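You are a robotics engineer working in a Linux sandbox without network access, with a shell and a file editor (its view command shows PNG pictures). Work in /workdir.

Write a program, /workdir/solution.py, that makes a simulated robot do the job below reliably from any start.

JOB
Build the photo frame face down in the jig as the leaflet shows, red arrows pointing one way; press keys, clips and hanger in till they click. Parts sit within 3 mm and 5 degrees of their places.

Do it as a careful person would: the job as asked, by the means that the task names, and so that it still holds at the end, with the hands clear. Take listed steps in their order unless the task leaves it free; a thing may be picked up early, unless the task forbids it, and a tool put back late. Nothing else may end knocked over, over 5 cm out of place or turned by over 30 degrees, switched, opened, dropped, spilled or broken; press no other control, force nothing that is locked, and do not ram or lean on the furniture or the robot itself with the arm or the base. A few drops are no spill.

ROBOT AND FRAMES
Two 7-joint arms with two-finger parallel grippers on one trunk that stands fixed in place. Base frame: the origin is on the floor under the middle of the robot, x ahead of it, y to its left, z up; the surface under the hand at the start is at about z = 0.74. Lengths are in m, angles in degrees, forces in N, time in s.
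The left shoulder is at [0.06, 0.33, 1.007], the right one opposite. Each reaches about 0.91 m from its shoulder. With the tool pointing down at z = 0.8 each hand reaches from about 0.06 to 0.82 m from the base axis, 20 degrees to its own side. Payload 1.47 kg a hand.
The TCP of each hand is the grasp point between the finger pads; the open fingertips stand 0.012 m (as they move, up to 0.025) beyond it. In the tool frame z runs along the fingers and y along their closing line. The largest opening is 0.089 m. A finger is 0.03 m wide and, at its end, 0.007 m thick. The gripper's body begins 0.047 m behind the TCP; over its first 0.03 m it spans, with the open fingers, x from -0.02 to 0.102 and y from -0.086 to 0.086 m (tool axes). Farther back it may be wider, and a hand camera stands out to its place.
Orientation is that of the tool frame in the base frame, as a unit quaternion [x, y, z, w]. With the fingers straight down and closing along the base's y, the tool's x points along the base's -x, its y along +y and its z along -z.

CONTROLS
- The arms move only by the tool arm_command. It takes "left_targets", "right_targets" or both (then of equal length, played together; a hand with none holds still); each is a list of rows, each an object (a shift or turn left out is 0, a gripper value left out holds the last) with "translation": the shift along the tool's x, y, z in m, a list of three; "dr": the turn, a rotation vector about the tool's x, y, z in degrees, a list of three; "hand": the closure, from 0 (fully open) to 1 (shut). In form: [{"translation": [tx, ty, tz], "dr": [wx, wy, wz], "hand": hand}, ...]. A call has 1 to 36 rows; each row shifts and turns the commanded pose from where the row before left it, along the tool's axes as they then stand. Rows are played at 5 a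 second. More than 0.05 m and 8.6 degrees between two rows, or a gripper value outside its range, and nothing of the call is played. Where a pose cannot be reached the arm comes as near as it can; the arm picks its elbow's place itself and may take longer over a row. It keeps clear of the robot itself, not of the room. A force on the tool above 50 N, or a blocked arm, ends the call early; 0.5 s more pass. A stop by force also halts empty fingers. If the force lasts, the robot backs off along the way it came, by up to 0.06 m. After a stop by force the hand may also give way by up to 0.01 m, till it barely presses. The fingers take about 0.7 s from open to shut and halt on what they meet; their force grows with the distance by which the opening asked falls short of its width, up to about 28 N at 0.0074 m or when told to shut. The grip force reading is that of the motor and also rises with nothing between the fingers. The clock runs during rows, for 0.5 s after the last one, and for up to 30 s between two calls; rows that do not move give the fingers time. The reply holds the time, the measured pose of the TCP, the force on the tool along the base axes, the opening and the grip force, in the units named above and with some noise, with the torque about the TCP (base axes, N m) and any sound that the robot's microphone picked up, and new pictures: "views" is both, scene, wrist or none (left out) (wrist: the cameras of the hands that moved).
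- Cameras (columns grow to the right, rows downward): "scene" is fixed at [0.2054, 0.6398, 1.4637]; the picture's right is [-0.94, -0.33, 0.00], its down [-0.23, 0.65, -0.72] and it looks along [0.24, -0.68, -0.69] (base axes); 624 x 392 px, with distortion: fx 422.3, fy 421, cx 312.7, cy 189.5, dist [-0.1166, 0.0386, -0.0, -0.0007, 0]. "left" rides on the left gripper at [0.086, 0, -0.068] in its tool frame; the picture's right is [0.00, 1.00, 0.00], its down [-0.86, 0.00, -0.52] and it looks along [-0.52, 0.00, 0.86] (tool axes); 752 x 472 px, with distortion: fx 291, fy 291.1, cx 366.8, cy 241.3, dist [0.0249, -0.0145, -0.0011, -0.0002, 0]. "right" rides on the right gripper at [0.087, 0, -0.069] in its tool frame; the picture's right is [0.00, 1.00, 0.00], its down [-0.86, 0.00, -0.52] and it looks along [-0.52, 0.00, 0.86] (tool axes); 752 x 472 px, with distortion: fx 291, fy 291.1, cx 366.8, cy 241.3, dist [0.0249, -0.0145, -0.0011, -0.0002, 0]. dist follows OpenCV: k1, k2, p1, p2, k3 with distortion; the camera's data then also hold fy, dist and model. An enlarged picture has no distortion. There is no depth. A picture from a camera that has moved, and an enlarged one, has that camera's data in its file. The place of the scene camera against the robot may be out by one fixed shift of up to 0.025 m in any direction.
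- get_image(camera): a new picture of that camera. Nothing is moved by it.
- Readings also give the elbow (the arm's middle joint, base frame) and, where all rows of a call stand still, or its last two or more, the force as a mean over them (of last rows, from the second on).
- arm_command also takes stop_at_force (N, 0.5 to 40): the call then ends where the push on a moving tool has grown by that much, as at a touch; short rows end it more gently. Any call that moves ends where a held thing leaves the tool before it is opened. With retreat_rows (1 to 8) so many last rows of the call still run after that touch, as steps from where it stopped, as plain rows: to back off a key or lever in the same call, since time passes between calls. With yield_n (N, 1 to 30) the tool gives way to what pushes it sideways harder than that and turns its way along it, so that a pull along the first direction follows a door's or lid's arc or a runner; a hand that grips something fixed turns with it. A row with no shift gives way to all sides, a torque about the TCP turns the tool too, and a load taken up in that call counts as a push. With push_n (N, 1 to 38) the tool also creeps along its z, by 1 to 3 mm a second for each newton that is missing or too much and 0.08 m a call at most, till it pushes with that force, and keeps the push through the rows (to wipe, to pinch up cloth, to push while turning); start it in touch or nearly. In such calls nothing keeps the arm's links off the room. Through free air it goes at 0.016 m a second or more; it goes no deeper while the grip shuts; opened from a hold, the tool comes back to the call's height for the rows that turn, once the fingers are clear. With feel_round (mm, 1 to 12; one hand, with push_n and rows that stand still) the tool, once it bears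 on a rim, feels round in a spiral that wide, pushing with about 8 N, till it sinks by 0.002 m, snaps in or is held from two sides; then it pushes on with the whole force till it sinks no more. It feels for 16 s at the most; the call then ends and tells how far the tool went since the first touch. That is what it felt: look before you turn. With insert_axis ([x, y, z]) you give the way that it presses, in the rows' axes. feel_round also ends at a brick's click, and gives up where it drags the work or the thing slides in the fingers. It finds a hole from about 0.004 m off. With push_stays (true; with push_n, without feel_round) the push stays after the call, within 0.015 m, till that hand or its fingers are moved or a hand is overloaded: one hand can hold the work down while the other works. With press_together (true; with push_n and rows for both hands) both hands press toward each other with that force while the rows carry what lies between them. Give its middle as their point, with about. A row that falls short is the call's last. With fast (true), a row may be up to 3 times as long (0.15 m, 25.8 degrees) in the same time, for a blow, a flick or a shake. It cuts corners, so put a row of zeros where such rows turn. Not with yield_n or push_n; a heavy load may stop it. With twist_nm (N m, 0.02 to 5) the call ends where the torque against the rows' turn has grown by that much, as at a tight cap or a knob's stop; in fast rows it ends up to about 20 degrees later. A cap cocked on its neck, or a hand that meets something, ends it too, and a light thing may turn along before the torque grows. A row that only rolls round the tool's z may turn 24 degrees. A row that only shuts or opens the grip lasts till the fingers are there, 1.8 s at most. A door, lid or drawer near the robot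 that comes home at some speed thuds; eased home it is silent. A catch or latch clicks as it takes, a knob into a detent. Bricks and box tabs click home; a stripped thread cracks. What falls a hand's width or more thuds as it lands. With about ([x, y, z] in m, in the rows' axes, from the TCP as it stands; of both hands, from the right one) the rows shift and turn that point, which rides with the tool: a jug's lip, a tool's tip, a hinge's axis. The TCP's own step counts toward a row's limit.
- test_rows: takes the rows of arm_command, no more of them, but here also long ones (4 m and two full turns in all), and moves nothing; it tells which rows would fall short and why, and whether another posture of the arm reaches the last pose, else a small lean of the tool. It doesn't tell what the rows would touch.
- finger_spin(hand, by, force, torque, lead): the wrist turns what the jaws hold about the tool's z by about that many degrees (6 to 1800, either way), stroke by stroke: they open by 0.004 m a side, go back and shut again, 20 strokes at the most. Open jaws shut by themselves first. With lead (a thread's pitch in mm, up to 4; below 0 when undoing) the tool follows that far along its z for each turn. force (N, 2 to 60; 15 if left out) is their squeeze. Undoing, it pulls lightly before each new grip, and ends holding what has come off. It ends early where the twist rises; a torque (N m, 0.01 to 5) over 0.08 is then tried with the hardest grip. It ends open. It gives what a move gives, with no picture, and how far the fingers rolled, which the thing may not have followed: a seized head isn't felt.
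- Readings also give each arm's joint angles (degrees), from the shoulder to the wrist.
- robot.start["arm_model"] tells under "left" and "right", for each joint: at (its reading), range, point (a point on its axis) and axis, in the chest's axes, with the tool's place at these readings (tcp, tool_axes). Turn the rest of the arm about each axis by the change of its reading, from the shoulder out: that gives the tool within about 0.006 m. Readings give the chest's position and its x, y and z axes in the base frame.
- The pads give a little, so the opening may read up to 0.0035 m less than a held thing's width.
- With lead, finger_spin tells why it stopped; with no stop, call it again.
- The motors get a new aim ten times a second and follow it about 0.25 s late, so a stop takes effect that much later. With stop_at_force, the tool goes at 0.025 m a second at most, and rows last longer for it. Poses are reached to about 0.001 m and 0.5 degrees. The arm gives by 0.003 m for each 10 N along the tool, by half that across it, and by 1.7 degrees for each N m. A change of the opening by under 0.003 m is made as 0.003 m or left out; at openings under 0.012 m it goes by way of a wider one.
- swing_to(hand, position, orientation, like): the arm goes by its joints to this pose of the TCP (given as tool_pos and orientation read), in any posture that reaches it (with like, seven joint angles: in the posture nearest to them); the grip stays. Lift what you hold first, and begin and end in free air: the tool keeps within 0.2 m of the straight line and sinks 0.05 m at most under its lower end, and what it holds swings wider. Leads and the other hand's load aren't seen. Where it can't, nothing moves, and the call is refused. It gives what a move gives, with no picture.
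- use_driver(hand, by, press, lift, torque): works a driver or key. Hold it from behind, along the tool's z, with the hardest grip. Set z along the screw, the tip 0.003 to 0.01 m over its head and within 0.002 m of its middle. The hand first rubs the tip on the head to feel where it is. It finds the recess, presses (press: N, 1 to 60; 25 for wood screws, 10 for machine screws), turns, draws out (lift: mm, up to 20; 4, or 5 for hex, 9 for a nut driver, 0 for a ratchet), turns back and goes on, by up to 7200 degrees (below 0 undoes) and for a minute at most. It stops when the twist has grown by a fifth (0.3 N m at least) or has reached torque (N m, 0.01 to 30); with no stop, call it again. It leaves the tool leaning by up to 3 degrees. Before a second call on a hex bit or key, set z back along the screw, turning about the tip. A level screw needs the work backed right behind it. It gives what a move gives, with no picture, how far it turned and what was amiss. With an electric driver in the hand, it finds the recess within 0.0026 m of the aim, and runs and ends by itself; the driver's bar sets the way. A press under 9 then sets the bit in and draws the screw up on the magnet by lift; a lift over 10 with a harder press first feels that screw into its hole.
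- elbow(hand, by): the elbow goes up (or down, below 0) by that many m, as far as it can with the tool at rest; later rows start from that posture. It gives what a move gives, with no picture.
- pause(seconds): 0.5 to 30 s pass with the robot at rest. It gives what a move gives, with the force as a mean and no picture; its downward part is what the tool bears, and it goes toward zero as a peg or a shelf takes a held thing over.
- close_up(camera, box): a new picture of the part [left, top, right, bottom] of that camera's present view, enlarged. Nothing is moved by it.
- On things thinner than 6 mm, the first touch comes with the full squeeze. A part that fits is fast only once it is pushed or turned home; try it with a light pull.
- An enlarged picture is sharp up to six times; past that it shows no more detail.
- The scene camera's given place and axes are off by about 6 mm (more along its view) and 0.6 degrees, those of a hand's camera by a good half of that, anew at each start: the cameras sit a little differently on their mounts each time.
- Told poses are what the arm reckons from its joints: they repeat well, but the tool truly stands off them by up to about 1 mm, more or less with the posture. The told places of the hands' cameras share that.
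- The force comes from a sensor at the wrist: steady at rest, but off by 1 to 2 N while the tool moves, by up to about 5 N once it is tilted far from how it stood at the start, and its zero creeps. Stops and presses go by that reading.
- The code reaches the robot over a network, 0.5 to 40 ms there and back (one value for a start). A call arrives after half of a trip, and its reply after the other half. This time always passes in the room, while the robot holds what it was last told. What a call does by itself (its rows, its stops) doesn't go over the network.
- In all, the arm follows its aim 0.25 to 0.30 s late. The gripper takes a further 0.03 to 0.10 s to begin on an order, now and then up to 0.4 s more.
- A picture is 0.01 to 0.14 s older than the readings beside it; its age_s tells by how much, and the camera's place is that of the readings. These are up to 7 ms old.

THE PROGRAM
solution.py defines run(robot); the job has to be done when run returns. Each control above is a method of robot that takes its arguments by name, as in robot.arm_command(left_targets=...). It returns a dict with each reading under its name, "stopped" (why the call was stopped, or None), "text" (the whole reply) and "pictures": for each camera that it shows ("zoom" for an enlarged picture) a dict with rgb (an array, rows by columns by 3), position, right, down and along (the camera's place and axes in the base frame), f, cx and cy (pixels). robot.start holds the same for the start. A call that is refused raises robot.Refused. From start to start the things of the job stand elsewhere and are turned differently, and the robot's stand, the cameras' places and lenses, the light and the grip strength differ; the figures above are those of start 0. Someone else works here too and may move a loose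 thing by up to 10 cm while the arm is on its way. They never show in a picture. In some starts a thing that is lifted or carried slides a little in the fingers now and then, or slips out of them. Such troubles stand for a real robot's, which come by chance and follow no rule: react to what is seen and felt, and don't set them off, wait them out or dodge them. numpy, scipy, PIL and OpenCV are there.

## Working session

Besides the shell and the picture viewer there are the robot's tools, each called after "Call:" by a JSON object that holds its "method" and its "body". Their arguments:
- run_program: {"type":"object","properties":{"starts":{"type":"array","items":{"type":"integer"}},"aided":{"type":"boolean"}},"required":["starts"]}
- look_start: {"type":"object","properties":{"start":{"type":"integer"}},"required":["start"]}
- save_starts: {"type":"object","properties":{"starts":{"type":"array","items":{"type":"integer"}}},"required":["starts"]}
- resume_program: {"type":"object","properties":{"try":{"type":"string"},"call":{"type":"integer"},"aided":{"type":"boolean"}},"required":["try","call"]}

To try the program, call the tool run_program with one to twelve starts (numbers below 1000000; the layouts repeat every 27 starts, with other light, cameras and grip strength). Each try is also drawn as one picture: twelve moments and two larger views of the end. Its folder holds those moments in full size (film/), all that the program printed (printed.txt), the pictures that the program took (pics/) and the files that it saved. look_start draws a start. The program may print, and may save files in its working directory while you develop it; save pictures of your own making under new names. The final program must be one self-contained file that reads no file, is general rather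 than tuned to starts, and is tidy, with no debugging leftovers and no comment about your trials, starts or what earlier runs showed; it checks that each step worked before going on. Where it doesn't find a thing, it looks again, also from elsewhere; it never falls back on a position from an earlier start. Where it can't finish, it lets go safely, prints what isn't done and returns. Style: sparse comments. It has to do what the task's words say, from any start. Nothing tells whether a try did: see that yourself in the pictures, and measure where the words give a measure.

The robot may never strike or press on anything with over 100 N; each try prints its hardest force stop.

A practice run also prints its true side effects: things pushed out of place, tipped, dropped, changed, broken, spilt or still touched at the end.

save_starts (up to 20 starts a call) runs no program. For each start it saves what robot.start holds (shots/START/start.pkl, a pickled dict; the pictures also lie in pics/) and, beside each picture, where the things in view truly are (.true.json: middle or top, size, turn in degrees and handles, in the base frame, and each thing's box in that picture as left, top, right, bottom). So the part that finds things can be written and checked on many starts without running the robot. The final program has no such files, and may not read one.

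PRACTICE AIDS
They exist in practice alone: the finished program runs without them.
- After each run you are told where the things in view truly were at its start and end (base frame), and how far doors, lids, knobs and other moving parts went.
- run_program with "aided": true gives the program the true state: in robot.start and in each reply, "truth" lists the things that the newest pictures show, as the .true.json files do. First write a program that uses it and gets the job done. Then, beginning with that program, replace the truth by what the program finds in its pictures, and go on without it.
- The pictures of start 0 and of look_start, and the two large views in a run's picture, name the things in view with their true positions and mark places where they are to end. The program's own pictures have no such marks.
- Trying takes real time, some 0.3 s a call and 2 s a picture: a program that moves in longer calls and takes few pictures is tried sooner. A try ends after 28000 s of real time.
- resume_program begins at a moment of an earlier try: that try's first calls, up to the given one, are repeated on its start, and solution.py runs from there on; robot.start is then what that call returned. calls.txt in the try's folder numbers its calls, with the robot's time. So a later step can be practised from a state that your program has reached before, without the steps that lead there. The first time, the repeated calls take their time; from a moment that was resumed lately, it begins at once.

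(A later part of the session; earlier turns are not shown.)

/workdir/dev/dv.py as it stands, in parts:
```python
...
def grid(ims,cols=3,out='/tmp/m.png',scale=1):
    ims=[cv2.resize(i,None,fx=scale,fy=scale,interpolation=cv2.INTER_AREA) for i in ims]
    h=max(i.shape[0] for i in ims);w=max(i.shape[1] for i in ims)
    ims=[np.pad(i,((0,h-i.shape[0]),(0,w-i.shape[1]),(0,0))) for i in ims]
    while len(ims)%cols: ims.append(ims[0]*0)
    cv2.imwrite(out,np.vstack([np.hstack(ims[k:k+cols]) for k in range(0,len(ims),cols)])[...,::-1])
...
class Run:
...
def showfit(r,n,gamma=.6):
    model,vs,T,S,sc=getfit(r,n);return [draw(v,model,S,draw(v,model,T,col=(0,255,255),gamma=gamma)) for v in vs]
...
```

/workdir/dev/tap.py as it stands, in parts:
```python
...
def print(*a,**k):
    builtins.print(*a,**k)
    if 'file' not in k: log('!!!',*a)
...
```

```bash
cd /workdir && cat src/f_find.py src/g_bench.py
```

```text
# ---------------------------------------------------------------- finding things in pictures

def warmth(rgb):
    r, _, b = np.moveaxis(rgb + 4, -1, 0)
    return ramp((r - b) / (r + b), 0.02, 0.1)


def paleness(rgb):
    return ramp(rgb.min(-1), 130, 170)


def dullness(rgb):
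    """Low on the dark, colourless plastic of keys and clips."""
    return np.log(np.ptp(rgb, axis=-1) + 0.3 * rgb.max(-1) + 4)


def yellowness(rgb):
    r, g, b = np.moveaxis(rgb, -1, 0)
    return (np.minimum(r, g) - b - 0.6 * np.abs(r - 1.15 * g)) / (g + 25)


def edge_field(image, scale):
    """Strength (0 to 1) times the doubled-angle direction of the picture's edges."""
    image = np.atleast_3d(image)
    gx, gy = [np.atleast_3d(cv2.Sobel(image, cv2.CV_32F, i, 1 - i)) / 4 for i in (1, 0)]
    field = np.dstack([np.sum(gx * gx - gy * gy, 2), np.sum(2 * gx * gy, 2)])
    return field / (norm(field) + scale ** 2)[..., None]


def colour_edges(rgb):
    return edge_field(rgb, 0.05 * norm(rgb) + 5)


def shrunk(image, times, blur=0.7):
    small = cv2.resize(image, None, fx=1 / times, fy=1 / times, interpolation=cv2.INTER_AREA)
    return cv2.GaussianBlur(small, (0, 0), blur)


def flat_search(view, z, outline, yaws, colour, count, cell):
    """Likeliest poses at the height z of a flat shape with the given outline (mm)."""
    corners = np.array(list(itertools.product(*[(0, n) for n in view.rgb.shape[1::-1]])))
    middle = view.on_level(np.array(view.rgb.shape[1::-1]) / 2, z)[:2]
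    seen = np.clip(view.on_level(corners, z)[:, :2], middle - 0.42, middle + 0.42)
    radius = int(norm(outline).max() * MM / cell) + 4
    low = seen.min(0) - radius * cell
    size = 2 * (np.ptp(seen, axis=0) / cell + 2 * radius).astype(int)
    X, Y = np.meshgrid(*[low[i] + (np.arange(size[i]) - 0.5) * cell / 2 for i in (0, 1)])
    uv = view.project(np.dstack([X, Y, np.full_like(X, z)]))
    rgb = sample(view.smooth, uv)
    region = 0.1 * (colour(rgb) - 0.7) if colour else np.zeros(X.shape)
    scene = shrunk((np.dstack([colour_edges(rgb), region]) * view.shows(uv)[..., None]).astype(np.float32), 2)
    best, best_yaw = -np.inf, 0
    for yaw in yaws:
        shape = np.zeros((4 * radius + 2,) * 2, np.float32)
        corners = outline @ turn(EZ, yaw)[:2, :2].T * 2 * MM / cell + 2 * radius + 0.5
        cv2.fillPoly(shape, [np.round(corners * 8).astype(np.int32)], 1, shift=3)
        shape = cv2.GaussianBlur(shape, (0, 0), 0.7)
        pattern = shrunk(np.dstack([edge_field(shape, 0.3), shape]), 2)
        score = cv2.matchTemplate(scene, pattern, cv2.TM_CCORR) / np.sum(pattern[..., :2] ** 2)
        best, best_yaw = np.maximum(best, score), np.where(score > best, yaw, best_yaw)
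    found = []
    for _ in range(count):
        row, column = np.unravel_index(best.argmax(), best.shape)
        place = low + (np.array([column, row]) + radius) * cell
        found.append(pose(turn(EZ, best_yaw[row, column]), [*place, z]))
        covered = outline @ found[-1][:2, :2].T * MM / cell + [column, row]
        cv2.fillPoly(best, [np.round(covered).astype(np.int32)], -1)
    return found


def shows_arrow(view, P, radius):
    """Is there a red mark within radius of the point P?"""
    steps = np.linspace(-1, 1, 21) * (radius + 0.012)
    offsets = np.stack(np.meshgrid(steps, steps, 0), -1).reshape(-1, 3)
    r, g, _ = (sample(view.smooth, view.project(P + offsets)) + 8).T
    return (r / g)[norm(offsets) < radius].max() > max(1.6, 1.25 * np.median(r / g))


def in_full_view(model, view, T):
    """One where nearly all of the outline can be seen, else about the share that can."""
    return min(1, 0.12 + len(visible_outline(model, view, T)[0]) / max(len(model.outline(view, T)[0]), 1))


def fit_flat(kind, views, T):
    """Pose and support of a rail or sheet whose top the first view shows about at T; it may lie tilted."""
    top = apply(T, EZ * kind.size[2])
    ray = (top - views[0].eye) / (top - views[0].eye)[2]
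    rounds = reaches(views[0], top, 5, 4, 3, 2, 1.2, 0.6, 0.6)
    best = (T, 0)
    for roll, dz in itertools.product((0, 22, -22), (0, -0.009, 0.009)) if len(views) > 1 else [(0, 0)]:
        start = shifted(turned(T, turn(T[:3, 0], roll), top), ray * dz)
        best = best_of([best, fit(kind.model, views, start, (5, 5, 6, 10, 8, 3), rounds, frame=T, slack=0.4)])
        if best[1] > 0.93:
            break
    return best


def slots_shown(kind, views, T):
    """Only the slots in its mitres tell which way a rail on its side faces; one if they show where they should."""
    P = apply(T, [[s * (kind.size[0] / 2 - d), 0.018 - d, 0.015] for d in (0.015, 0.007) for s in (1, -1)])
    colours = np.log([sample(view.smooth, view.project(P)) + 20 for view in views])
    return ramp(norm(colours[:, :2] - colours[:, 2:]).mean(), 0, 0.3)


def fit_fallen(kind, views, T, mat, overturned):
    """Pose and support of a rail that lies along or beside T, tilted on other things; or on its side or back."""
    model, rolls = (kind.solid, (-105, -90, -75, 165, 180, 195)) if overturned else (kind.model, range(-45, 46, 15))
    fields = [cv2.GaussianBlur(colour_edges(view.smooth), (0, 0), 2) for view in views]
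    P, R = apply(T, kind.middle), turn(EZ, heading(T[:, 0]))
    ray = (P - views[0].eye) / (P - views[0].eye)[2]
    steps = np.array(list(itertools.product(range(-36, 37, 4), range(-40, 41, 2), range(0, 34, 3)))) * MM
    shifts = steps[:, :2] @ R.T[:2] + np.outer(steps[:, 2], ray)
    starts = []
    for yaw, pitch, roll in itertools.product((0, 180), range(-10, 11, 5), rolls):
        S = pose(R @ turn(EZ, yaw) @ turn(EY, pitch) @ turn(EX, roll), P) @ pose(None, -kind.middle)
        S, total = shifted(S, ray * (mat - lowest(S, kind.solid.points))), 0
        for view, field in zip(views, fields):
            X, n = model.outline(view, S, 14)
            edges, (u, v) = sample(field, view.project(apply(S, X) + shifts[:, None])), n.T
            total = total + np.einsum("ijk,kj->i", edges, [u * u - v * v, 2 * u * v]) / len(n)
        starts.append((shifted(S, shifts[total.argmax()]), total.max()))
    rounds, fits = reaches(views[0], P, 4, 3, 2, 1.2, 0.6, 0.6), []
    for S, _ in sorted(starts, key=lambda start: -start[1])[:10]:
        S, score = fit(model, views, S, (4, 4, 4, 6, 4, 3), rounds, frame=S, slack=0.4)
        score *= in_full_view(model, views[0], S) * (slots_shown(kind, views, S) if S[2, 1] < -0.9 else 1)
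        fits.append((S, score * (0.96 if overturned else 1)))
    return best_of(fits)


def flat_poses(views, kinds, mat):
    """Rails or sheets that the views may show, as (score, kind, pose), the likeliest first."""
    found = []
    for kind in kinds:
        colour = {GLASS: None, PHOTO: paleness}.get(kind, warmth)
        for z in (-0.002,) if kind in RAILS else (0.025, 0):
            for T in flat_search(views[0], mat + z + kind.size[2], kind.rim, range(0, 360 if kind in RAILS else 180, 3),
                                 colour, 5 if kind in RAILS else 3, 0.003):
                T, score = fit_flat(kind, views, raised(T, -kind.size[2]))
                found.append((score * in_full_view(kind.model, views[0], T), kind, T))
    return sorted(found, key=lambda f: -f[0])


def leaflet_foot(view, J):
    """Where, behind the jig at J, the leaflet's pale lower edge stands on the table."""
    x, y, yaw = [a.ravel() for a in np.meshgrid(np.arange(160, 320, 2.5), np.arange(-150, 151, 10), np.arange(-20, 21))]
    s, a = np.linspace(-210, 210, 29), np.radians(yaw)
    line = np.stack([x[:, None] - np.outer(np.sin(a), s), y[:, None] + np.outer(np.cos(a), s),
                     np.full((len(x), len(s)), -7)], -1)
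    table, paper = [np.log(sample(view.smooth[..., 0], view.project(apply(J, (line + EX * d) * MM))) + 10)
                    for d in (-3, 3)]
    score = np.clip(paper - table, -0.5, 0.5).mean(1)
    best = score > score.max() - 0.003
    foot = J @ at(x[best].mean(), y[best].mean(), -7, yaw[best].mean())
    ends = view.project(apply(foot, np.outer([1, -1], EY * 0.22)))
    return foot if score.max() > 0.25 and ((ends > 0) & (ends < view.rgb.shape[1::-1])).all() else None


def spots(view, z, shade):
    """Small patches that stand out as a dark or a brass part would: (score, pixel) of each."""
    scale = 1 / view.pixels_per_mm(view.on_level(np.array(view.rgb.shape[1::-1]) / 2, z))
    rgb = cv2.resize(view.smooth, None, fx=scale, fy=scale, interpolation=cv2.INTER_AREA)
    sign, length = (-dullness(rgb), 41) if shade == "dark" else (2 * np.maximum(yellowness(rgb), 0.1), 65)
    sign = cv2.morphologyEx(cv2.medianBlur(sign, 3), cv2.MORPH_OPEN, disc(2 if shade == "dark" else 1))
    ground = cv2.morphologyEx(sign, cv2.MORPH_OPEN, disc(11))
    for a in np.radians(np.arange(0, 180, 15)):
        line, end = np.zeros((length, length), np.uint8), np.round(np.array([np.cos(a), np.sin(a)]) * (length // 2))
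        cv2.line(line, *[tuple((length // 2 + s * end).astype(int).tolist()) for s in (1, -1)], 1)
        ground = np.maximum(ground, cv2.morphologyEx(sign, cv2.MORPH_OPEN, line | line[::-1, ::-1]))
    score = cv2.GaussianBlur(np.minimum(sign - ground, 0.6), (0, 0), 3.5 if shade == "dark" else 5)
    found = []
    for row, column in np.argwhere((score == cv2.dilate(score, disc(9))) & (score > 0.07)):
        uv = (np.array([column, row]) + 0.5) / scale - 0.5
        patch = rgb[max(row - 3, 0):row + 4, max(column - 3, 0):column + 4]
        if shade == "dark":
            grey = ramp(-np.ptp(patch, axis=2) / (patch.max(2) + 40), -0.24, -0.12)
            likeness = np.mean(grey * ramp(-patch.max(2), -190, -140))
        else:
            likeness = ramp(np.percentile(yellowness(patch), 70), 0.2, 0.45)
        if view.shows(uv):
            found.append((float(score[row, column] * likeness), uv))
    return found


def attitudes(kind, resting):
    """Rotations to try: those in which the part rests on a level top, or all of them."""
    if resting:
        downs = {KEY: [-EZ, EX, EY], CLIP: [-EZ, EZ, (0.96, 0.08, 0.28), (-0.96, 0.08, 0.28)],
                 HANGER: [-EZ, EZ, EY]}[kind]
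    else:
        k = np.arange(90) + 0.5
        downs = np.array([turn(EZ, 137.5 * i) @ [np.sqrt(1 - z * z), 0, z] for i, z in zip(k, 1 - k / 45)])
        downs = downs[{KEY: (downs[:, 0] > -0.1) & (downs[:, 1] > -0.1), CLIP: np.abs(downs[:, 1]) < 0.9,
                       HANGER: (downs[:, 1] > -0.1) & (np.abs(downs[:, 0]) < 0.6)}[kind]]
    return [turn(EZ, yaw) @ axes(np.cross(down, (0.6, 0.7, 0.2)), -unit(down)).T
            for down in downs for yaw in range(0, 360, 8 if kind is HANGER else 15)]


class Sighting:
    """Several close views of one place, in which a small part's pose is searched."""
    HALF, PER_MM, FINE = 24, 1.5, 5

    def __init__(self, views, P, shade):
        self.views, self.P = views, P
        self.radius = int((17 if shade == "dark" else 26) * self.PER_MM)
        steps = np.arange(-10, 10.1, 0.8) * MM
        self.offsets = np.stack(np.meshgrid(steps, steps, steps), -1).reshape(-1, 3)
        self.scenes, self.cells, self.scales = [], [], []
        n = 2 * (self.radius + self.HALF) + 1
        line = (np.arange(n * self.FINE) + 0.5) / self.FINE - n / 2
        for view in views:
            scale, centre = self.PER_MM / view.pixels_per_mm(P), view.project(P)
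            uv = centre + np.dstack(np.meshgrid(line, line)) / scale
            rgb = sample(view.smooth, uv)
            if shade == "dark":
                region = ramp(-np.ptp(rgb, axis=2) / (rgb.max(2) + 30), -0.19, -0.1) * ramp(-rgb.max(2), -190, -140)
            else:
                region = np.maximum(ramp(yellowness(rgb), 0.15, 0.35), 0.7 * ramp(rgb[..., :2].min(2), 235, 250))
            scene = np.dstack([3 * colour_edges(rgb), 0.25 * (region - 0.6)]) * view.shows(uv)[..., None]
            cell = np.clip(np.round((view.project(P + self.offsets) - centre) * scale) + self.HALF, 0, 2 * self.HALF)
            self.scenes.append(shrunk(scene.astype(np.float32), self.FINE))
            self.cells.append((cell @ [1, 2 * self.HALF + 1]).astype(int))
            self.scales.append(scale)

    def match(self, kind, R):
        T, total = pose(R, self.P - R @ kind.middle), 0
        for view, scene, cells, scale in zip(self.views, self.scenes, self.cells, self.scales):
            shape, centre = np.zeros((4 * self.radius + 2,) * 2, np.float32), view.project(self.P)
            for P in kind.solid.placed(T):
                uv = (view.project(P) - centre) * 2 * scale + 2 * self.radius + 0.5
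                cv2.fillConvexPoly(shape, cv2.convexHull(np.round(uv * 8).astype(np.int32)), 1, shift=3)
            shape = shrunk(shape, 2, 0.3)
            pattern = np.dstack([edge_field(shape, 0.5), shape])
            total = total + cv2.matchTemplate(scene, pattern, cv2.TM_CCORR).ravel()[cells]
        return total.max(), shifted(T, self.offsets[total.argmax()])

    def best(self, kind, resting):
        matches = sorted((self.match(kind, R) for R in attitudes(kind, resting)), key=lambda m: -m[0])
        tried, best = [], (None, 0)
        for _, T in matches:
            if any(angle(T @ twin, other) < 20 for twin in kind.twins for other in tried):
                continue
            tried.append(T)
            per_mm = self.views[0].pixels_per_mm(self.P)
            rounds = reaches(self.views[0], self.P, 1.8, 1.3, 0.9, 0.6, 0.35, 0.2)
            T, score = fit(kind.model, self.views, T, (3, 3, 3, 15, 15, 15), rounds, within=0.15 * per_mm)
            shown = 1 - np.mean([view.blockers.hide(view.eye, apply(T, kind.solid.points)) for view in self.views])
            best = best_of([best, (T, score * ramp(shown, 0.3, 0.6))])
            if best[1] > 0.92 or len(tried) == (5 if resting else 10):
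                break
        return best
# ---------------------------------------------------------------- the bench, and looking at it

TABLE_TOP = 0.74
FALL = np.arange(40, -7, -1) * MM


class Part:
    def __init__(self, kind, T):
        self.kind, self.T = kind, T
        self.tries, self.tumbled, self.inverted = 0, abs(T[2, 2]) < 0.99, False

    @property
    def centre(self):
        return apply(self.T, self.kind.middle)

    @property
    def poses(self):
        return [self.T @ twin for twin in self.kind.twins if twin[2, 2] > 0 or not self.inverted]

    def invert(self):
        """Take a key to lie upside down, which does not show."""
        self.T, self.inverted = min(self.poses, key=lambda T: T[2, 2]), True

    def choose(self, options):
        """The best grasp of the options (grasp, pose), if any; its pose becomes the part's."""
        if options:
            grasp, self.T = max(options, key=lambda option: option[0].worth)
            return grasp


class Bench:
    """room holds what is known to stand on the bench; air holds the wider bounds that free moves keep out of."""

    def __init__(self, robot):
        self.room, self.air = Boxes(), Boxes()
        self.arms = left, right = [Arm(robot, name, self.room, self.air) for name in ("left", "right")]
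        left.other, right.other = right, left
        self.air.put("bench", pose(None, EZ * TABLE_TOP), [block((150, 1500), (-1500, 1500), (-200, 60))])
        self.J, self.jig_by, self.located, self.active = None, {}, False, left
        self.loose, self.home, self.dismissed, self.surveys = [], {}, [], []
        self.last_seen = self.inverted_key = None

    def park(self, arm):
        T = pose(downward(-arm.side * 60), [0.3, arm.side * 0.5, TABLE_TOP + 0.28])
        if norm(arm.T[:3, 3] - T[:3, 3]) > 0.02:
            arm.travel(T)

    def use(self, arm):
        """Clear the bench for this arm, and take the jig's place as this arm sees it."""
        self.park(arm.other)
        self.active, self.J = arm, self.jig_by.get(arm, self.J)
        if self.J is not None:
            self.room.put("ground", self.J, GROUND).put("fixtures", self.J, FIXTURES)
            for name, (kind, place) in self.home.items():
                self.room.put(name, self.J @ place, kind.boxes)

    def arms_for(self, P):
        return sorted(self.arms, key=lambda arm: norm(P - arm.shoulder) - 0.06 * (arm is self.active))

    def remember(self, kind, T):
        part = Part(kind, T)
        if kind is KEY and self.inverted_key is not None and not part.tumbled:
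            if norm(part.centre - self.inverted_key) < 0.012:
                part.invert()
        self.loose.append(part)
        self.room.put(part, T, kind.boxes)
        return part

    def forget(self, part):
        self.loose.remove(part)
        self.room.drop(part)
        self.last_seen = part.centre
        self.inverted_key = part.centre if part.inverted else None

    def known(self, kind):
        return [part for part in self.loose if part.kind is kind]

    def placed(self, kinds):
        return [name for name, (kind, _) in self.home.items() if kind in kinds]

    def plausible(self, kind, T):
        """Could a part lie at T without being in something already known?"""
        sunk = self.room.distance(apply(T, kind.skin[::len(kind.skin) // 300])) < -0.0025
        known = [part.centre for part in self.loose] + [apply(self.J @ S, k.middle) for k, S in self.home.values()
                                                        if k is kind]
        return sunk.mean() < (0.15 if kind in SMALL else 0.05) and all(
            norm(apply(T, kind.middle) - centre) > 0.005 for centre in known)

    # ---- the jig

    def spot_jig(self):
        """Roughly, the poses of the jig and of the leaflet's foot."""
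        for arm, x, y in ((self.arms[0], 0.53, -0.02), (self.arms[1], 0.45, -0.2), (self.arms[0], 0.45, 0.2)):
            self.use(arm)
            arm.travel(arm.eye_pose(np.array([x, y, TABLE_TOP]), -EZ, 0.46, -arm.side * 10, 31), gap=OPEN)
            arm.rest()
            view = arm.look()
            for T in flat_search(view, TABLE_TOP + 0.019, oblong(*JIG_PLATE), range(-90, 90, 3), warmth, 3, 0.004):
                for J in (T, T @ at(yaw=180)):
                    if shows_arrow(view, apply(J, EX * 0.119), 0.015):
                        return raised(J, -0.01), leaflet_foot(view, raised(J, -0.01))
        raise Failed("the jig is not to be seen")

    def fence(self, foot):
        """Set the bounds for free moves; without the leaflet's foot, all the room behind the board is barred."""
        half = 300 if foot is None else 230
        stand = (self.J @ at(175, 0, -7) if foot is None else foot) @ pose(turn(EY, 25))
        for boxes in (self.room, self.air):
            boxes.put("leaflet", stand, [block((-6, 150), (-half, half), (0, 315))])
        self.air.put("bench", self.J, [block((-260, 900), (-1500, 1500), (-200, 30)), block(*JIG_PLATE, (0, 40)),
                                       block((430, 900), (-1500, 1500), (0, 1500)),
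                                       block((190, 900), (540, 1500), (0, 300))])

    def calibrate(self, arm):
        for side in (60, 120, 0, 150):
            arm.travel(pose(downward(-arm.side * side), apply(self.J, [-0.03, 0, 0.075])), gap=OPEN)
            arm.rest(1)
            if arm.calibrate():
                return
        raise Failed(f"the {arm.name} camera does not see its fingers")

    def locate(self):
        """Find the jig with each hand's camera."""
        before = self.jig_by.get(self.arms[0])
        self.J, foot = self.spot_jig()
        self.jig_by.clear()
        self.fence(foot)
        for arm in self.arms[::-1]:
            self.use(arm)
            if arm.true_mount is arm.mount:
                self.calibrate(arm)
            arm.travel(arm.eye_pose(apply(self.J, EX * 0.05), sight_from(180, 12), 0.3, 0, 10), gap=OPEN)
            arm.rest()
            views = [arm.look()]
            if any(arm.vantage(self.J[:3, 3], sight_from(arm.side * azimuth, tilt), 0.3)
                   for tilt in (35, 25) for azimuth in (130, 100, 70)):
                views.append(arm.look())
            for view in views:
                view.blockers.drop("fixtures")
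            yaws = heading(self.J[:, 0]) + np.arange(-4, 5)
            T = flat_search(views[0], self.J[2, 3] + 0.01, oblong(*JIG_PLATE), yaws, warmth, 1, 0.002)[0]
            self.J, score = fit(JIG_EDGES, views, raised(T, -0.01), (3, 3, 3, 0.05, 0.05, 1), (3, 3, 2, 2, 2), within=1)
            if score < 0.6:
                raise Failed("the jig's corners are not to be seen")
            self.jig_by[arm] = self.J
            self.fence(foot)
        self.located = True
        if before is not None:
            self.follow_board(self.J @ inv(before))

    def follow_board(self, motion):
        """What lies on the board has moved along with it."""
        for part in self.loose:
            if part.centre[2] > self.J[2, 3] and norm(apply(motion, part.centre) - part.centre) > 0.003:
                part.T = motion @ part.T
                self.room.put(part, part.T, part.kind.boxes)

    # ---- views

    def close_views(self, P, span, distance, count, arm=None, facing=EZ):
        """Up to count views of the point P from well apart, all by one arm."""
        around = P + np.vstack([arc(span / 6, count=6, span=(0, 300)) @ np.eye(2, 3), [0, 0, 0]])
        for looker in [arm] if arm else self.arms_for(P):
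            if arm is None:
                self.use(looker)
            toward = heading(looker.shoulder - P)
            sights = [-EZ] + [sight_from(toward + a, tilt) for tilt in (35, 15, 50)
                              for a in (45, -45, 0, 90, -90, 135, -135, 180)]
            blockers = looker.blockers()
            sights.sort(key=lambda s: blockers.hide(P - s * distance, around).sum() // 2 + 2 * (s @ facing > -0.4))
            views, used = [], []
            for sight in sights:
                apart = all(sight @ other < 0.89 for other in used)
                if len(views) < count and apart and looker.vantage(P, sight, distance):
                    used.append(sight)
                    views.append(looker.zoom(P, span))
            if len(views) > 1:
                return views
        return []

    def sweep(self, near, tilt):
        """Views that together show the whole bench, beginning round the point near."""
        x, y = np.meshgrid(np.arange(-215, 230, 20), np.arange(-500, 501, 20))
        cells = apply(self.J, np.column_stack([x.ravel(), y.ravel(), np.full(x.size, 4)]) * MM)
        cells = cells[self.room.only("leaflet").distance(cells) > 0.01]
        P = near
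        while len(cells):
            first = cells[norm(cells - near).argmin()]
            P = cells[norm(cells - first) < 0.2].mean(0) if P is None else P
            seen = norm(cells - first) < 0.03
            for arm in self.arms_for(P):
                self.use(arm)
                toward = heading(arm.shoulder - P) + 2 * tilt
                if any(arm.vantage(P, sight_from(toward, t), 0.34) for t in (abs(tilt), 15, 30)):
                    view = arm.zoom(P, 0.27)
                    margins = 14 * arc(1, count=4, span=(0, 270))
                    seen |= view.shows(view.project(cells)[:, None] + margins).all(1)
                    yield view
                    break
            cells, P = cells[~seen], None

    # ---- finding parts

    def landing(self, ray):
        """The point of the falling ray that is a small part's half height over the first top that it meets."""
        tops = self.room.without(*[part for part in self.loose if part.kind in (*SMALL, GLASS)])
        return ray[np.argmax(np.r_[tops.distance(ray[:-1] - EZ * 0.005) < 0, True])]

    def small_leads(self, view):
        """Places in the view where a small part not yet known may lie: (score, point, shade)."""
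        known = [part for part in self.loose if part.kind not in SHEETS] + self.placed(SMALL)
        taken = cv2.dilate(view.mask(self.room.only(*known, "leaflet").corners()), disc(5))
        bars, leads = view.mask([apply(self.J, P) for P in BARS]), []
        for shade in ("dark", "brass"):
            for score, uv in spots(view, self.J[2, 3], shade):
                P = self.landing(np.array([view.on_level(uv, self.J[2, 3] + z) for z in FALL]))
                x, y, _ = apply(inv(self.J), P) / MM
                in_slot = min(norm(apply(self.J @ T, EZ * 0.008) - P) for _, T in KEY_PLACES) < 0.011
                if -228 < x < 300 and abs(y) < 560 and not sample(taken, uv):
                    doubtful = in_slot or x < -221 or y > 475 or sample(bars, uv)
                    leads.append((score * (0.3 if doubtful else 1) * (1.4 if shade == "brass" else 1), P, shade))
        return leads

    def inspect_small(self, P, shade):
        """Look closely at a place; remembers and gives the part that lies there, if any."""
        views = self.close_views(P, 0.048 if shade == "dark" else 0.075, 0.18, 3)
        if not views:
            return None
        sighting, best = Sighting(views, P, shade), (None, 0, None)
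        for resting in (True, False):
            for kind in SMALL:
                if kind.shade == shade:
                    best = best_of([best, (*sighting.best(kind, resting), kind)])
            if not 0.35 < best[1] < 0.8:
                break
        T, score, kind = best
        if score < 0.68 or not self.plausible(kind, T):
            self.dismissed.append(P)
            return None
        return self.remember(kind, T)

    def follow_up(self, leads, least, enough=lambda: False):
        """Inspect the leads that score at least so much, the best first; gives the others."""
        def weight(lead):
            return lead[0] * 0.5 ** sum(norm(lead[1] - P) < 0.012 for P in self.dismissed)
        rest, visited = [], []
        for lead in sorted(leads, key=weight, reverse=True):
            _, P, shade = lead
            if self.room.only(*self.loose).distance(P[None])[0] > 0.005 and all(norm(P - Q) > 0.01 for Q in visited):
                if weight(lead) < least or enough():
                    rest.append(lead)
                else:
                    visited.append(P)
                    self.inspect_small(P, shade)
        return rest

    def inspect_flat(self, P, kinds, guess=None, again=True):
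        """Look closely for rails or a sheet round P; once more, from over it, at one that is half seen."""
        views = self.close_views(P, 0.24 if kinds is RAILS else 0.2, 0.3, 2)
        if not views:
            return
        found = [] if guess is None else [(score, kinds[0], T) for T, score in [fit_flat(kinds[0], views, guess)]]
        if not found or found[0][0] < 0.75:
            found = flat_poses(views, kinds, self.J[2, 3])
        for score, kind, T in found:
            middle = apply(T, kind.middle)
            others = self.room.only(*self.loose, *self.placed(kinds))
            if score < 0.6 or others.distance(middle[None])[0] < 0.002:
                continue
            if score < (0.88 if kind in RAILS else 0.75):
                if again and norm(middle - P) > 0.025:
                    self.inspect_flat(middle, kinds, again=False)
                return
            if kind in (PHOTO, BACK):
                mark = np.array([kind.arrow * MM, 0, kind.size[2]])
                T = next((S for S in (T, T @ at(yaw=180))
                          if any(shows_arrow(view, apply(S, mark), 0.006) for view in views)), None)
            if T is not None and self.plausible(kind, T):
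                self.remember(kind, T)
                again = False

    def inspect_fallen(self, P, kind, again=True):
        """Look closely round P for a rail that may lie anyhow; once more at one that is half seen."""
        views, best = self.close_views(P, 0.26, 0.3, 2), (pose(None, P), 0)
        for _, _, lead in flat_poses(views[:1], (kind,), self.J[2, 3]) if views else []:
            if best[1] < 0.92:
                fits = [fit_fallen(kind, views, lead, self.J[2, 3], overturned) for overturned in (False, True)]
                best = best_of([best] + [found for found in fits if self.plausible(kind, found[0])])
        T, score = best
        if score > 0.88:
            self.remember(kind, T)
        elif again and score > 0.6 and norm((T[:3, 3] - P)[:2]) > 0.015:
            self.inspect_fallen(apply(T, kind.middle), kind, False)

    def gather(self, kind, count, near):
        """Look, round the point near first, till count loose parts of the kind are known or all is seen."""
        def enough():
            return len(self.known(kind)) >= count
        for tilt in (0, 25, -25):
            if enough() or (tilt and self.known(kind)):
                return
            weak, visited = [], []
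            for view in self.sweep(near, tilt):
                if kind in SMALL:
                    weak += self.follow_up(self.small_leads(view), 0.28)
                    self.surveys.append(view)
                else:
                    kinds = RAILS if kind in RAILS else (kind,)
                    for score, k, T in flat_poses([view], kinds, self.J[2, 3]):
                        P = apply(T, k.middle)
                        unknown = self.room.without("ground", "fixtures").distance(P[None])[0] > 0.004
                        if score > 0.6 and unknown and all(norm(P - Q) > 0.04 for Q in visited) and not enough():
                            visited.append(P)
                            self.inspect_flat(P, kinds)
                            if tilt and k is kind and kind in RAILS and not enough():
                                self.inspect_fallen(P, kind)
                if enough():
                    return
            self.follow_up([lead for lead in weak if lead[2] == kind.shade], 0.08, enough)
```

```bash
cd /workdir && ls -d src_ctx* && cat src/h_hands.py
```

```text
src_ctx10
src_ctx11
src_ctx13
src_ctx2
src_ctx3
src_ctx4
src_ctx5
src_ctx6
src_ctx7
src_ctx8
src_ctx9
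# ---------------------------------------------------------------- taking, passing and putting down

def around(T, radius):
    return [T] + [shifted(T, [x, y, 0]) for x, y in arc(radius, span=(0, 300), count=6)]


def refit(model, views, T, sigma, P, frame=None, widest=2.5):
    """Fit a model that is known to lie within a few mm of T, at the scale of the views at the point P."""
    steps = reaches(views[-1], P, *widest * np.array([1, 0.7, 0.45, 0.25, 0.15, 0.08]))
    if len(views) == 1 and frame is None:
        sigma = (*sigma[:2], 0.05, *sigma[3:])
    return fit(model, views, T, sigma, steps, frame, slack=0.15, within=max(1.3, 0.15 * views[-1].pixels_per_mm(P)))


class Hands(Bench):
    def two_views(self, arm, hover, then, gap, P, span):
        """Arrive at hover by way of a second viewpoint; gives a view of the point P from each."""
        views = []
        arm.tried.append(then[0])
        for way in np.array([-EX, EY, -EY]) @ hover[:3, :3].T:
            if way[2] > -0.6 and not views:
                try:
                    arm.travel(shifted(hover, 0.05 * np.r_[way[:2], max(way[2], 0.2)]), [hover] + then, gap)
                except NoWay:
                    continue
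                arm.rest()
                views.append(arm.zoom(P, span))
        arm.travel(hover, then, gap)
        arm.rest()
        return views + [arm.zoom(P, span)]

    def shut_on(self, arm, kind, width):
        arm.set_gap(0, 4)
        least, most = (0.0012, 0.05) if width is None else (width - 0.0022, width + 0.0025)
        if not least < arm.gap < most:
            raise Failed(f"the fingers did not close on the {kind.name}")

    def let_go(self, arm, spare=0.006):
        arm.held = None
        arm.set_gap(min(arm.gap + spare, OPEN))
        arm.withdraw(-arm.T[:3, 2] * 0.016)

    def rise(self, arm):
        arm.follow([arm.aloft(arm.aim, EZ, arm.gap, 0.005)], step=0.012)

    def close_in(self, arm, T):
        """Move the open fingers along their length to T, stopping at a touch."""
        near = backed(T, 0.024)
        arm.follow([near], step=0.015)
        arm.settle(near)
        if arm.touch(T[:3, 2] * 0.024, 3.5, 0.002):
            if (T[:3, 3] - arm.T[:3, 3]) @ T[:3, 2] > 0.0026:
                arm.hindered.append(T)
                raise Failed("the fingers met something on their way")
            T = shifted(T, T[:3, 2] * ((arm.T[:3, 3] - T[:3, 3]) @ T[:3, 2] - 0.0006))
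        arm.settle(T, tries=2)

    def pick(self, part, grasp, rough=False):
        arm, kind = grasp.arm, part.kind
        self.use(arm)
        self.forget(part)
        T = part.T @ grasp.G
        hover = arm.aloft(T, -T[:3, 2], grasp.opening, 0.055)
        views = self.two_views(arm, hover, [T], grasp.opening, part.centre, 0.02 + kind.size.max())
        model = kind.model if part.T[2, 2] > 0.45 else kind.solid
        seen, score = refit(model, views, part.T, (2, 2, 1.2, 1, 1, 1.5), part.centre)
        for T in around(part.T, 0.0013):
            if score < 0.93:
                rival = refit(model, views, T, (1, 1, 0.8, 1, 1, 1.5), part.centre, widest=1.3)
                seen, score = best_of([(seen, score), rival])
        if score < 0.55:
            raise Failed(f"the {kind.name} is not where it was")
        self.close_in(arm, seen @ grasp.G)
        self.shut_on(arm, kind, None if rough else grasp.width)
        self.take_hold(arm, kind, seen, grasp)
        if arm.touch(EZ * 0.009, 12, 0.0006):
            self.work_loose(arm)
            raise Failed(f"the {kind.name} was stuck")
        self.rise(arm)
        arm.check_hold()

    def work_loose(self, arm):
        """Twist the held part to and fro under a light pull, which may shift the board; let go if it stays fast."""
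        self.located = False
        twists = np.degrees(0.007 / arm.held.size.max()) * np.sin(np.linspace(0, 2 * np.pi, 25))
        for _ in range(6):
            arm.check_hold()
            pulling, pivot = raised(arm.aim, 0.003), (arm.T @ arm.in_hand)[:3, 3]
            arm.play([turned(pulling, turn(EZ, twist), pivot) for twist in twists], bearing=True)
            arm.ease()
            if not arm.touch(EZ * 0.009, 12, 0.0006):
                return
        self.let_go(arm)

    def take_hold(self, arm, kind, seen, grasp):
        """The pads centre the part between them; along them it stays as it was seen."""
        miss = apply(inv(arm.T), (seen @ grasp.G)[:3, 3]) * [1, 0, 1]
        arm.held, arm.in_hand = kind, shifted(inv(grasp.G), miss)

    def look_in_hand(self, arm):
        """See whether the part has slid in the fingers."""
        arm.check_hold()
        kind = arm.held
        centre = apply(arm.in_hand, kind.middle)
        view = arm.zoom(apply(arm.T, centre), 0.012 + kind.size.max() * (1 if kind in SMALL else 2))
        view.blockers = view.blockers.only("own")
        expected, P = view.tool @ arm.in_hand, apply(view.tool, centre)
        if kind in RAILS:
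            frame = view.tool
            sigma, widest, good, leeway = (2, 0.1, 1.5, 0.4, 3, 0.4), 2.5, 0.86, 0.015
            starts = [turned(shifted(expected, expected[:3, 0] * d * MM), turn(frame[:3, 1], pitch), P)
                      for d in sorted(range(-80, 81, 5), key=abs) for pitch in (0, -5, 5, -10, 10)]
        else:
            frame = axes(view.tool[:3, 1], P - view.eye)
            sigma, widest, good, leeway = (0.6, 0.1, 0.1, 0.4, 1.5, 0.4), 1.2, 0.75, 0.0018
            starts = [shifted(expected, frame[:, 0] * d * MM) for d in (0, -2, 2, -4, 4)]
        T, score = expected, 0
        for start in starts:
            slid, rival = refit(kind.model, [view], start, sigma, P, frame, widest)
            if rival > score + (0.03 if kind in RAILS else 0.12):
                T, score = slid, rival
            if score > good:
                break
        if score > 0.35:
            arm.in_hand = inv(view.tool) @ T
        if score < good - 0.4 or norm(apply(T, kind.middle) - P) > leeway:
            raise Failed(f"the {kind.name} has slid in the fingers")

    def set_down(self, arm):
        """Lay what the hand holds on a free patch of the mat, within easy reach of both arms."""
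        self.use(arm)
        kind, G = arm.held, inv(arm.in_hand)
        toward_upright = turn(EY, 30 * np.sign(G[2, 0]) * (G[2, 2] < -0.4))
        attitude = np.eye(3) if G[2, 2] < -0.7 else downward(0) @ toward_upright @ arm.in_hand[:3, :3]
        things = self.room.without("ground")
        berth, spare = (0.035, 0.024) if kind in SMALL else (0.018, 0.008)
        spots = [apply(self.J, [x * MM, y * MM, 0]) for x in range(-135, 106, 30) for y in range(-385, 386, 35)]
        facing = heading(arm.T[:, 0]) - heading(attitude @ G[:3, 0])

        def cost(P):
            patch = P + arc(0.03 + kind.size.max() / 3) @ np.eye(2, 3)
            unseen = not np.any([view.shows(view.project(patch)) for view in self.surveys], 0).all()
            return max(norm(P - a.shoulder) for a in self.arms) + 2 * max(0.38 - P[0], 0) + 0.3 * unseen
        for P in sorted(spots, key=cost):
            for yaw in sorted(range(0, 360, 45), key=lambda a: abs(wrap(a - facing))):
                S = pose(turn(EZ, yaw) @ attitude, P)
                T = raised(S @ G, P[2] - lowest(S @ G, arm.outline(arm.gap)))
                points = apply(T @ arm.in_hand, kind.skin[::7])
                if things.distance(points).min() < berth or hand_room(things, T, arm.gap + spare) < 0.003:
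                    continue
                try:
                    arm.travel(arm.aloft(T, EZ, arm.gap), [T])
                except NoWay:
                    continue
                arm.follow([raised(T, 0.025)])
                arm.touch(-EZ * 0.028, 2.5, 0.0015)
                self.last_seen = points.mean(0)
                self.inverted_key = self.last_seen if kind is KEY and G[2, 2] > 0.7 else None
                self.let_go(arm, spare)
                return self.rise(arm)
        raise NoWay(f"no free place for the {kind.name}")

    def meeting(self, kind, give, take):
        """The part's pose in the air over the jig at which one hand can give it and the other take it."""
        a, b = give.G[:3, 2], take.G[:3, 2]
        across = unit(a - b) * -give.arm.side
        down = a + b if norm(a + b) > 0.1 else take.G[:3, 0]
        upright = axes(across, across * (across @ down) - down).T
        fingers = apply(take.G, EZ * fingertip(take.width))
        rolls = (0, -20, 20, -40) if norm(a + b) > 0.6 else range(-150, 181, 30)
        best = (np.inf, None)
        turns = itertools.product(rolls, (0, 25, -25), (0, 20, -20))
        for roll, yaw, tip in sorted(turns, key=lambda r: abs(r[0]) / 3 + abs(r[1]) + abs(r[2])):
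            R = turn(EZ, yaw) @ turn(EX, tip) @ turn(EY, roll) @ upright
            S = pose(R, self.J[:3, 3] + EX * np.clip(0.48 - self.J[0, 3], -0.04, 0.04) - R @ fingers)
            bottom = min(min(lowest(S @ g.G, hand_skin(g.opening)), backed(S @ g.G, 0.25)[2, 3] - 0.09)
                         for g in (give, take))
            S = raised(S, self.J[2, 3] + 0.07 - min(bottom, lowest(S, kind.solid.points)))
            postures = [g.arm.posture_for([S @ g.G, backed(S @ g.G, 0.06)]) for g in (give, take)]
            if any(q is None or not g.arm.links_clear(q) for g, q in zip((give, take), postures)):
                continue
            apart = cdist(give.arm.balls(postures[0]), take.arm.balls(postures[1])) - Arm.BERTHS - Arm.BERTHS[:, None]
            cost = give.arm.strain(postures[0]) + take.arm.strain(postures[1]) + 3 * (S[2, 3] - self.J[2, 3] - 0.08)
            if apart.min() > 0.02 and cost < best[0]:
                best = (cost, S)
            if best[0] < 0.3:
                break
        return best[1]

    def hand_over(self, give, take, S):
        giver, taker, kind = give.arm, take.arm, give.arm.held
        giver.travel(S @ give.G, [backed(S @ give.G, 0.06)])
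        giver.rest()
        giver.check_hold()
        S = self.jig_by[taker] @ inv(self.jig_by[giver]) @ giver.T @ giver.in_hand
        P = apply(S, kind.middle)
        views = self.two_views(taker, backed(S @ take.G, 0.05), [S @ take.G], take.opening, P, 0.025 + kind.size.max())
        model = Solid(kind.solid.pieces) if kind.shade == "dark" else kind.model
        frame = axes(taker.T[:3, 1], P - views[-1].eye)
        seen, score = refit(model, views, S, (1.5, 1.5, 0.3, 1, 1, 1), P, frame, 3)
        if score < 0.55:
            starts = [shifted(S @ at(yaw=a), giver.T[:3, 2] * d * MM) for a in (0, -8, 8, -16, 16) for d in (0, -2, 2)]
            seen, score = best_of(refit(model, views, T, (1, 1, 0.3, 1, 1, 2), P, frame, 1.5) for T in starts)
        if score < 0.55:
            raise Failed(f"the {kind.name} is not seen in the {giver.name} hand")
        try:
            self.close_in(taker, seen @ take.G)
            self.shut_on(taker, kind, take.width)
        except Failed:
            self.let_go(taker)
            taker.follow([backed(taker.aim, 0.04)])
            raise
        self.take_hold(taker, kind, seen, take)
        self.let_go(giver)
        giver.follow([backed(giver.aim, 0.045)])
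        self.use(taker)
        taker.check_hold()

    # ---- choosing how to take a part

    def direct_grasp(self, part, place, grips, margin=0.0015):
        """A grasp in which the part can be both lifted and put in its place."""
        kind, others = part.kind, self.room.without(part)
        goal = raised(self.J @ place, 0.007 * (kind is KEY))
        return part.choose([(g, T) for T in part.poses if T[2, 2] > 0.45
                            for g in grasps(self.arms, kind, grips, -EZ, [(T, others), (goal, others)], margin)])

    def slanting_grasp(self, key):
        """A grasp on a key that stands on its end, so much aslant that the hand can lay it flat."""
        others = self.room.without(key)
        return key.choose([(g, T) for T in key.poses if abs(T[2, 0]) > 0.9
                           for g in grasps(self.arms, KEY, KEY.grips[1:], unit(-T[2, :3] - 0.8 * EZ), [(T, others)])
                           if g.G[2, 2] < -0.4])

    def handover_grasps(self, part, place):
        """Grasps for one hand to lift the part and the other to take it over, and where they meet."""
        kind, others = part.kind, self.room.without(part)
        goal = raised(self.J @ place, 0.0054 * (kind is KEY))
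        for giver in self.arms_for(part.centre):
            pairs = []
            for take in grasps([giver.other], kind, kind.passing[1], -EZ, [(goal, others)])[:4]:
                for T in part.poses:
                    crowded = others.without()
                    for gap in (take.width, take.opening):
                        crowded.put(gap, T @ take.G, [P + 0.002 * np.sign(P - P.mean(0)) for P in hand_blocks(gap)])
                    gives = grasps([giver], kind, kind.passing[0], -T[2, :3], [(T, crowded)])
                    pairs += [(give, take, T) for give in gives[:3]]
            for give, take, T in sorted(pairs, key=lambda pair: -pair[0].worth - pair[1].worth)[:8]:
                S = self.meeting(kind, give, take)
                if S is not None:
                    part.T = T
                    return give, take, S

    def take(self, part, place):
        """Get the part into a hand that can put it in its place; gives that arm, or None if it was only moved."""
        kind, scenes = part.kind, [(part.T, self.room.without(part))]
        grasp = self.direct_grasp(part, place, kind.grips[:2], 0.003) or self.direct_grasp(part, place, kind.grips[:2])
        if grasp:
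            self.pick(part, grasp)
            return grasp.arm
        grasp = kind is KEY and self.slanting_grasp(part)
        if grasp:
            self.pick(part, grasp)
            return self.set_down(grasp.arm)
        plan = part.T[2, 2] < (0.9 if kind in SMALL else 0.45) and self.handover_grasps(part, place)
        if plan:
            self.pick(part, plan[0])
            self.hand_over(*plan)
            return plan[1].arm
        for grips in (kind.grips, rough_grips(kind, part.T)):
            for grasp in grasps(self.arms, kind, grips, -part.T[2, :3], scenes)[:1]:
                self.pick(part, grasp, rough=True)
                return self.set_down(grasp.arm)
        self.forget(part)
        raise Failed(f"no way to take the {kind.name}")
```

```bash
cd /workdir && cat > dev/t2.py <<'E'
from dv import *
r=Run('049_start291')
print(len(r.D), r.extra)
print(type(r.true), r.true if not isinstance(r.true,(list,dict)) else '')
ims=[]
for n in (0,10,18,26):
    ims+=showfit(r,n)
grid(ims,cols=4,scale=0.6)
E
cd dev && python3 t2.py
```

```text
401 [[ 1.   -0.   -0.    0.5 ]
 [ 0.    1.    0.   -0.03]
 [ 0.   -0.    1.    0.75]
 [ 0.    0.    0.    1.  ]]
<class 'dict'> 
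```

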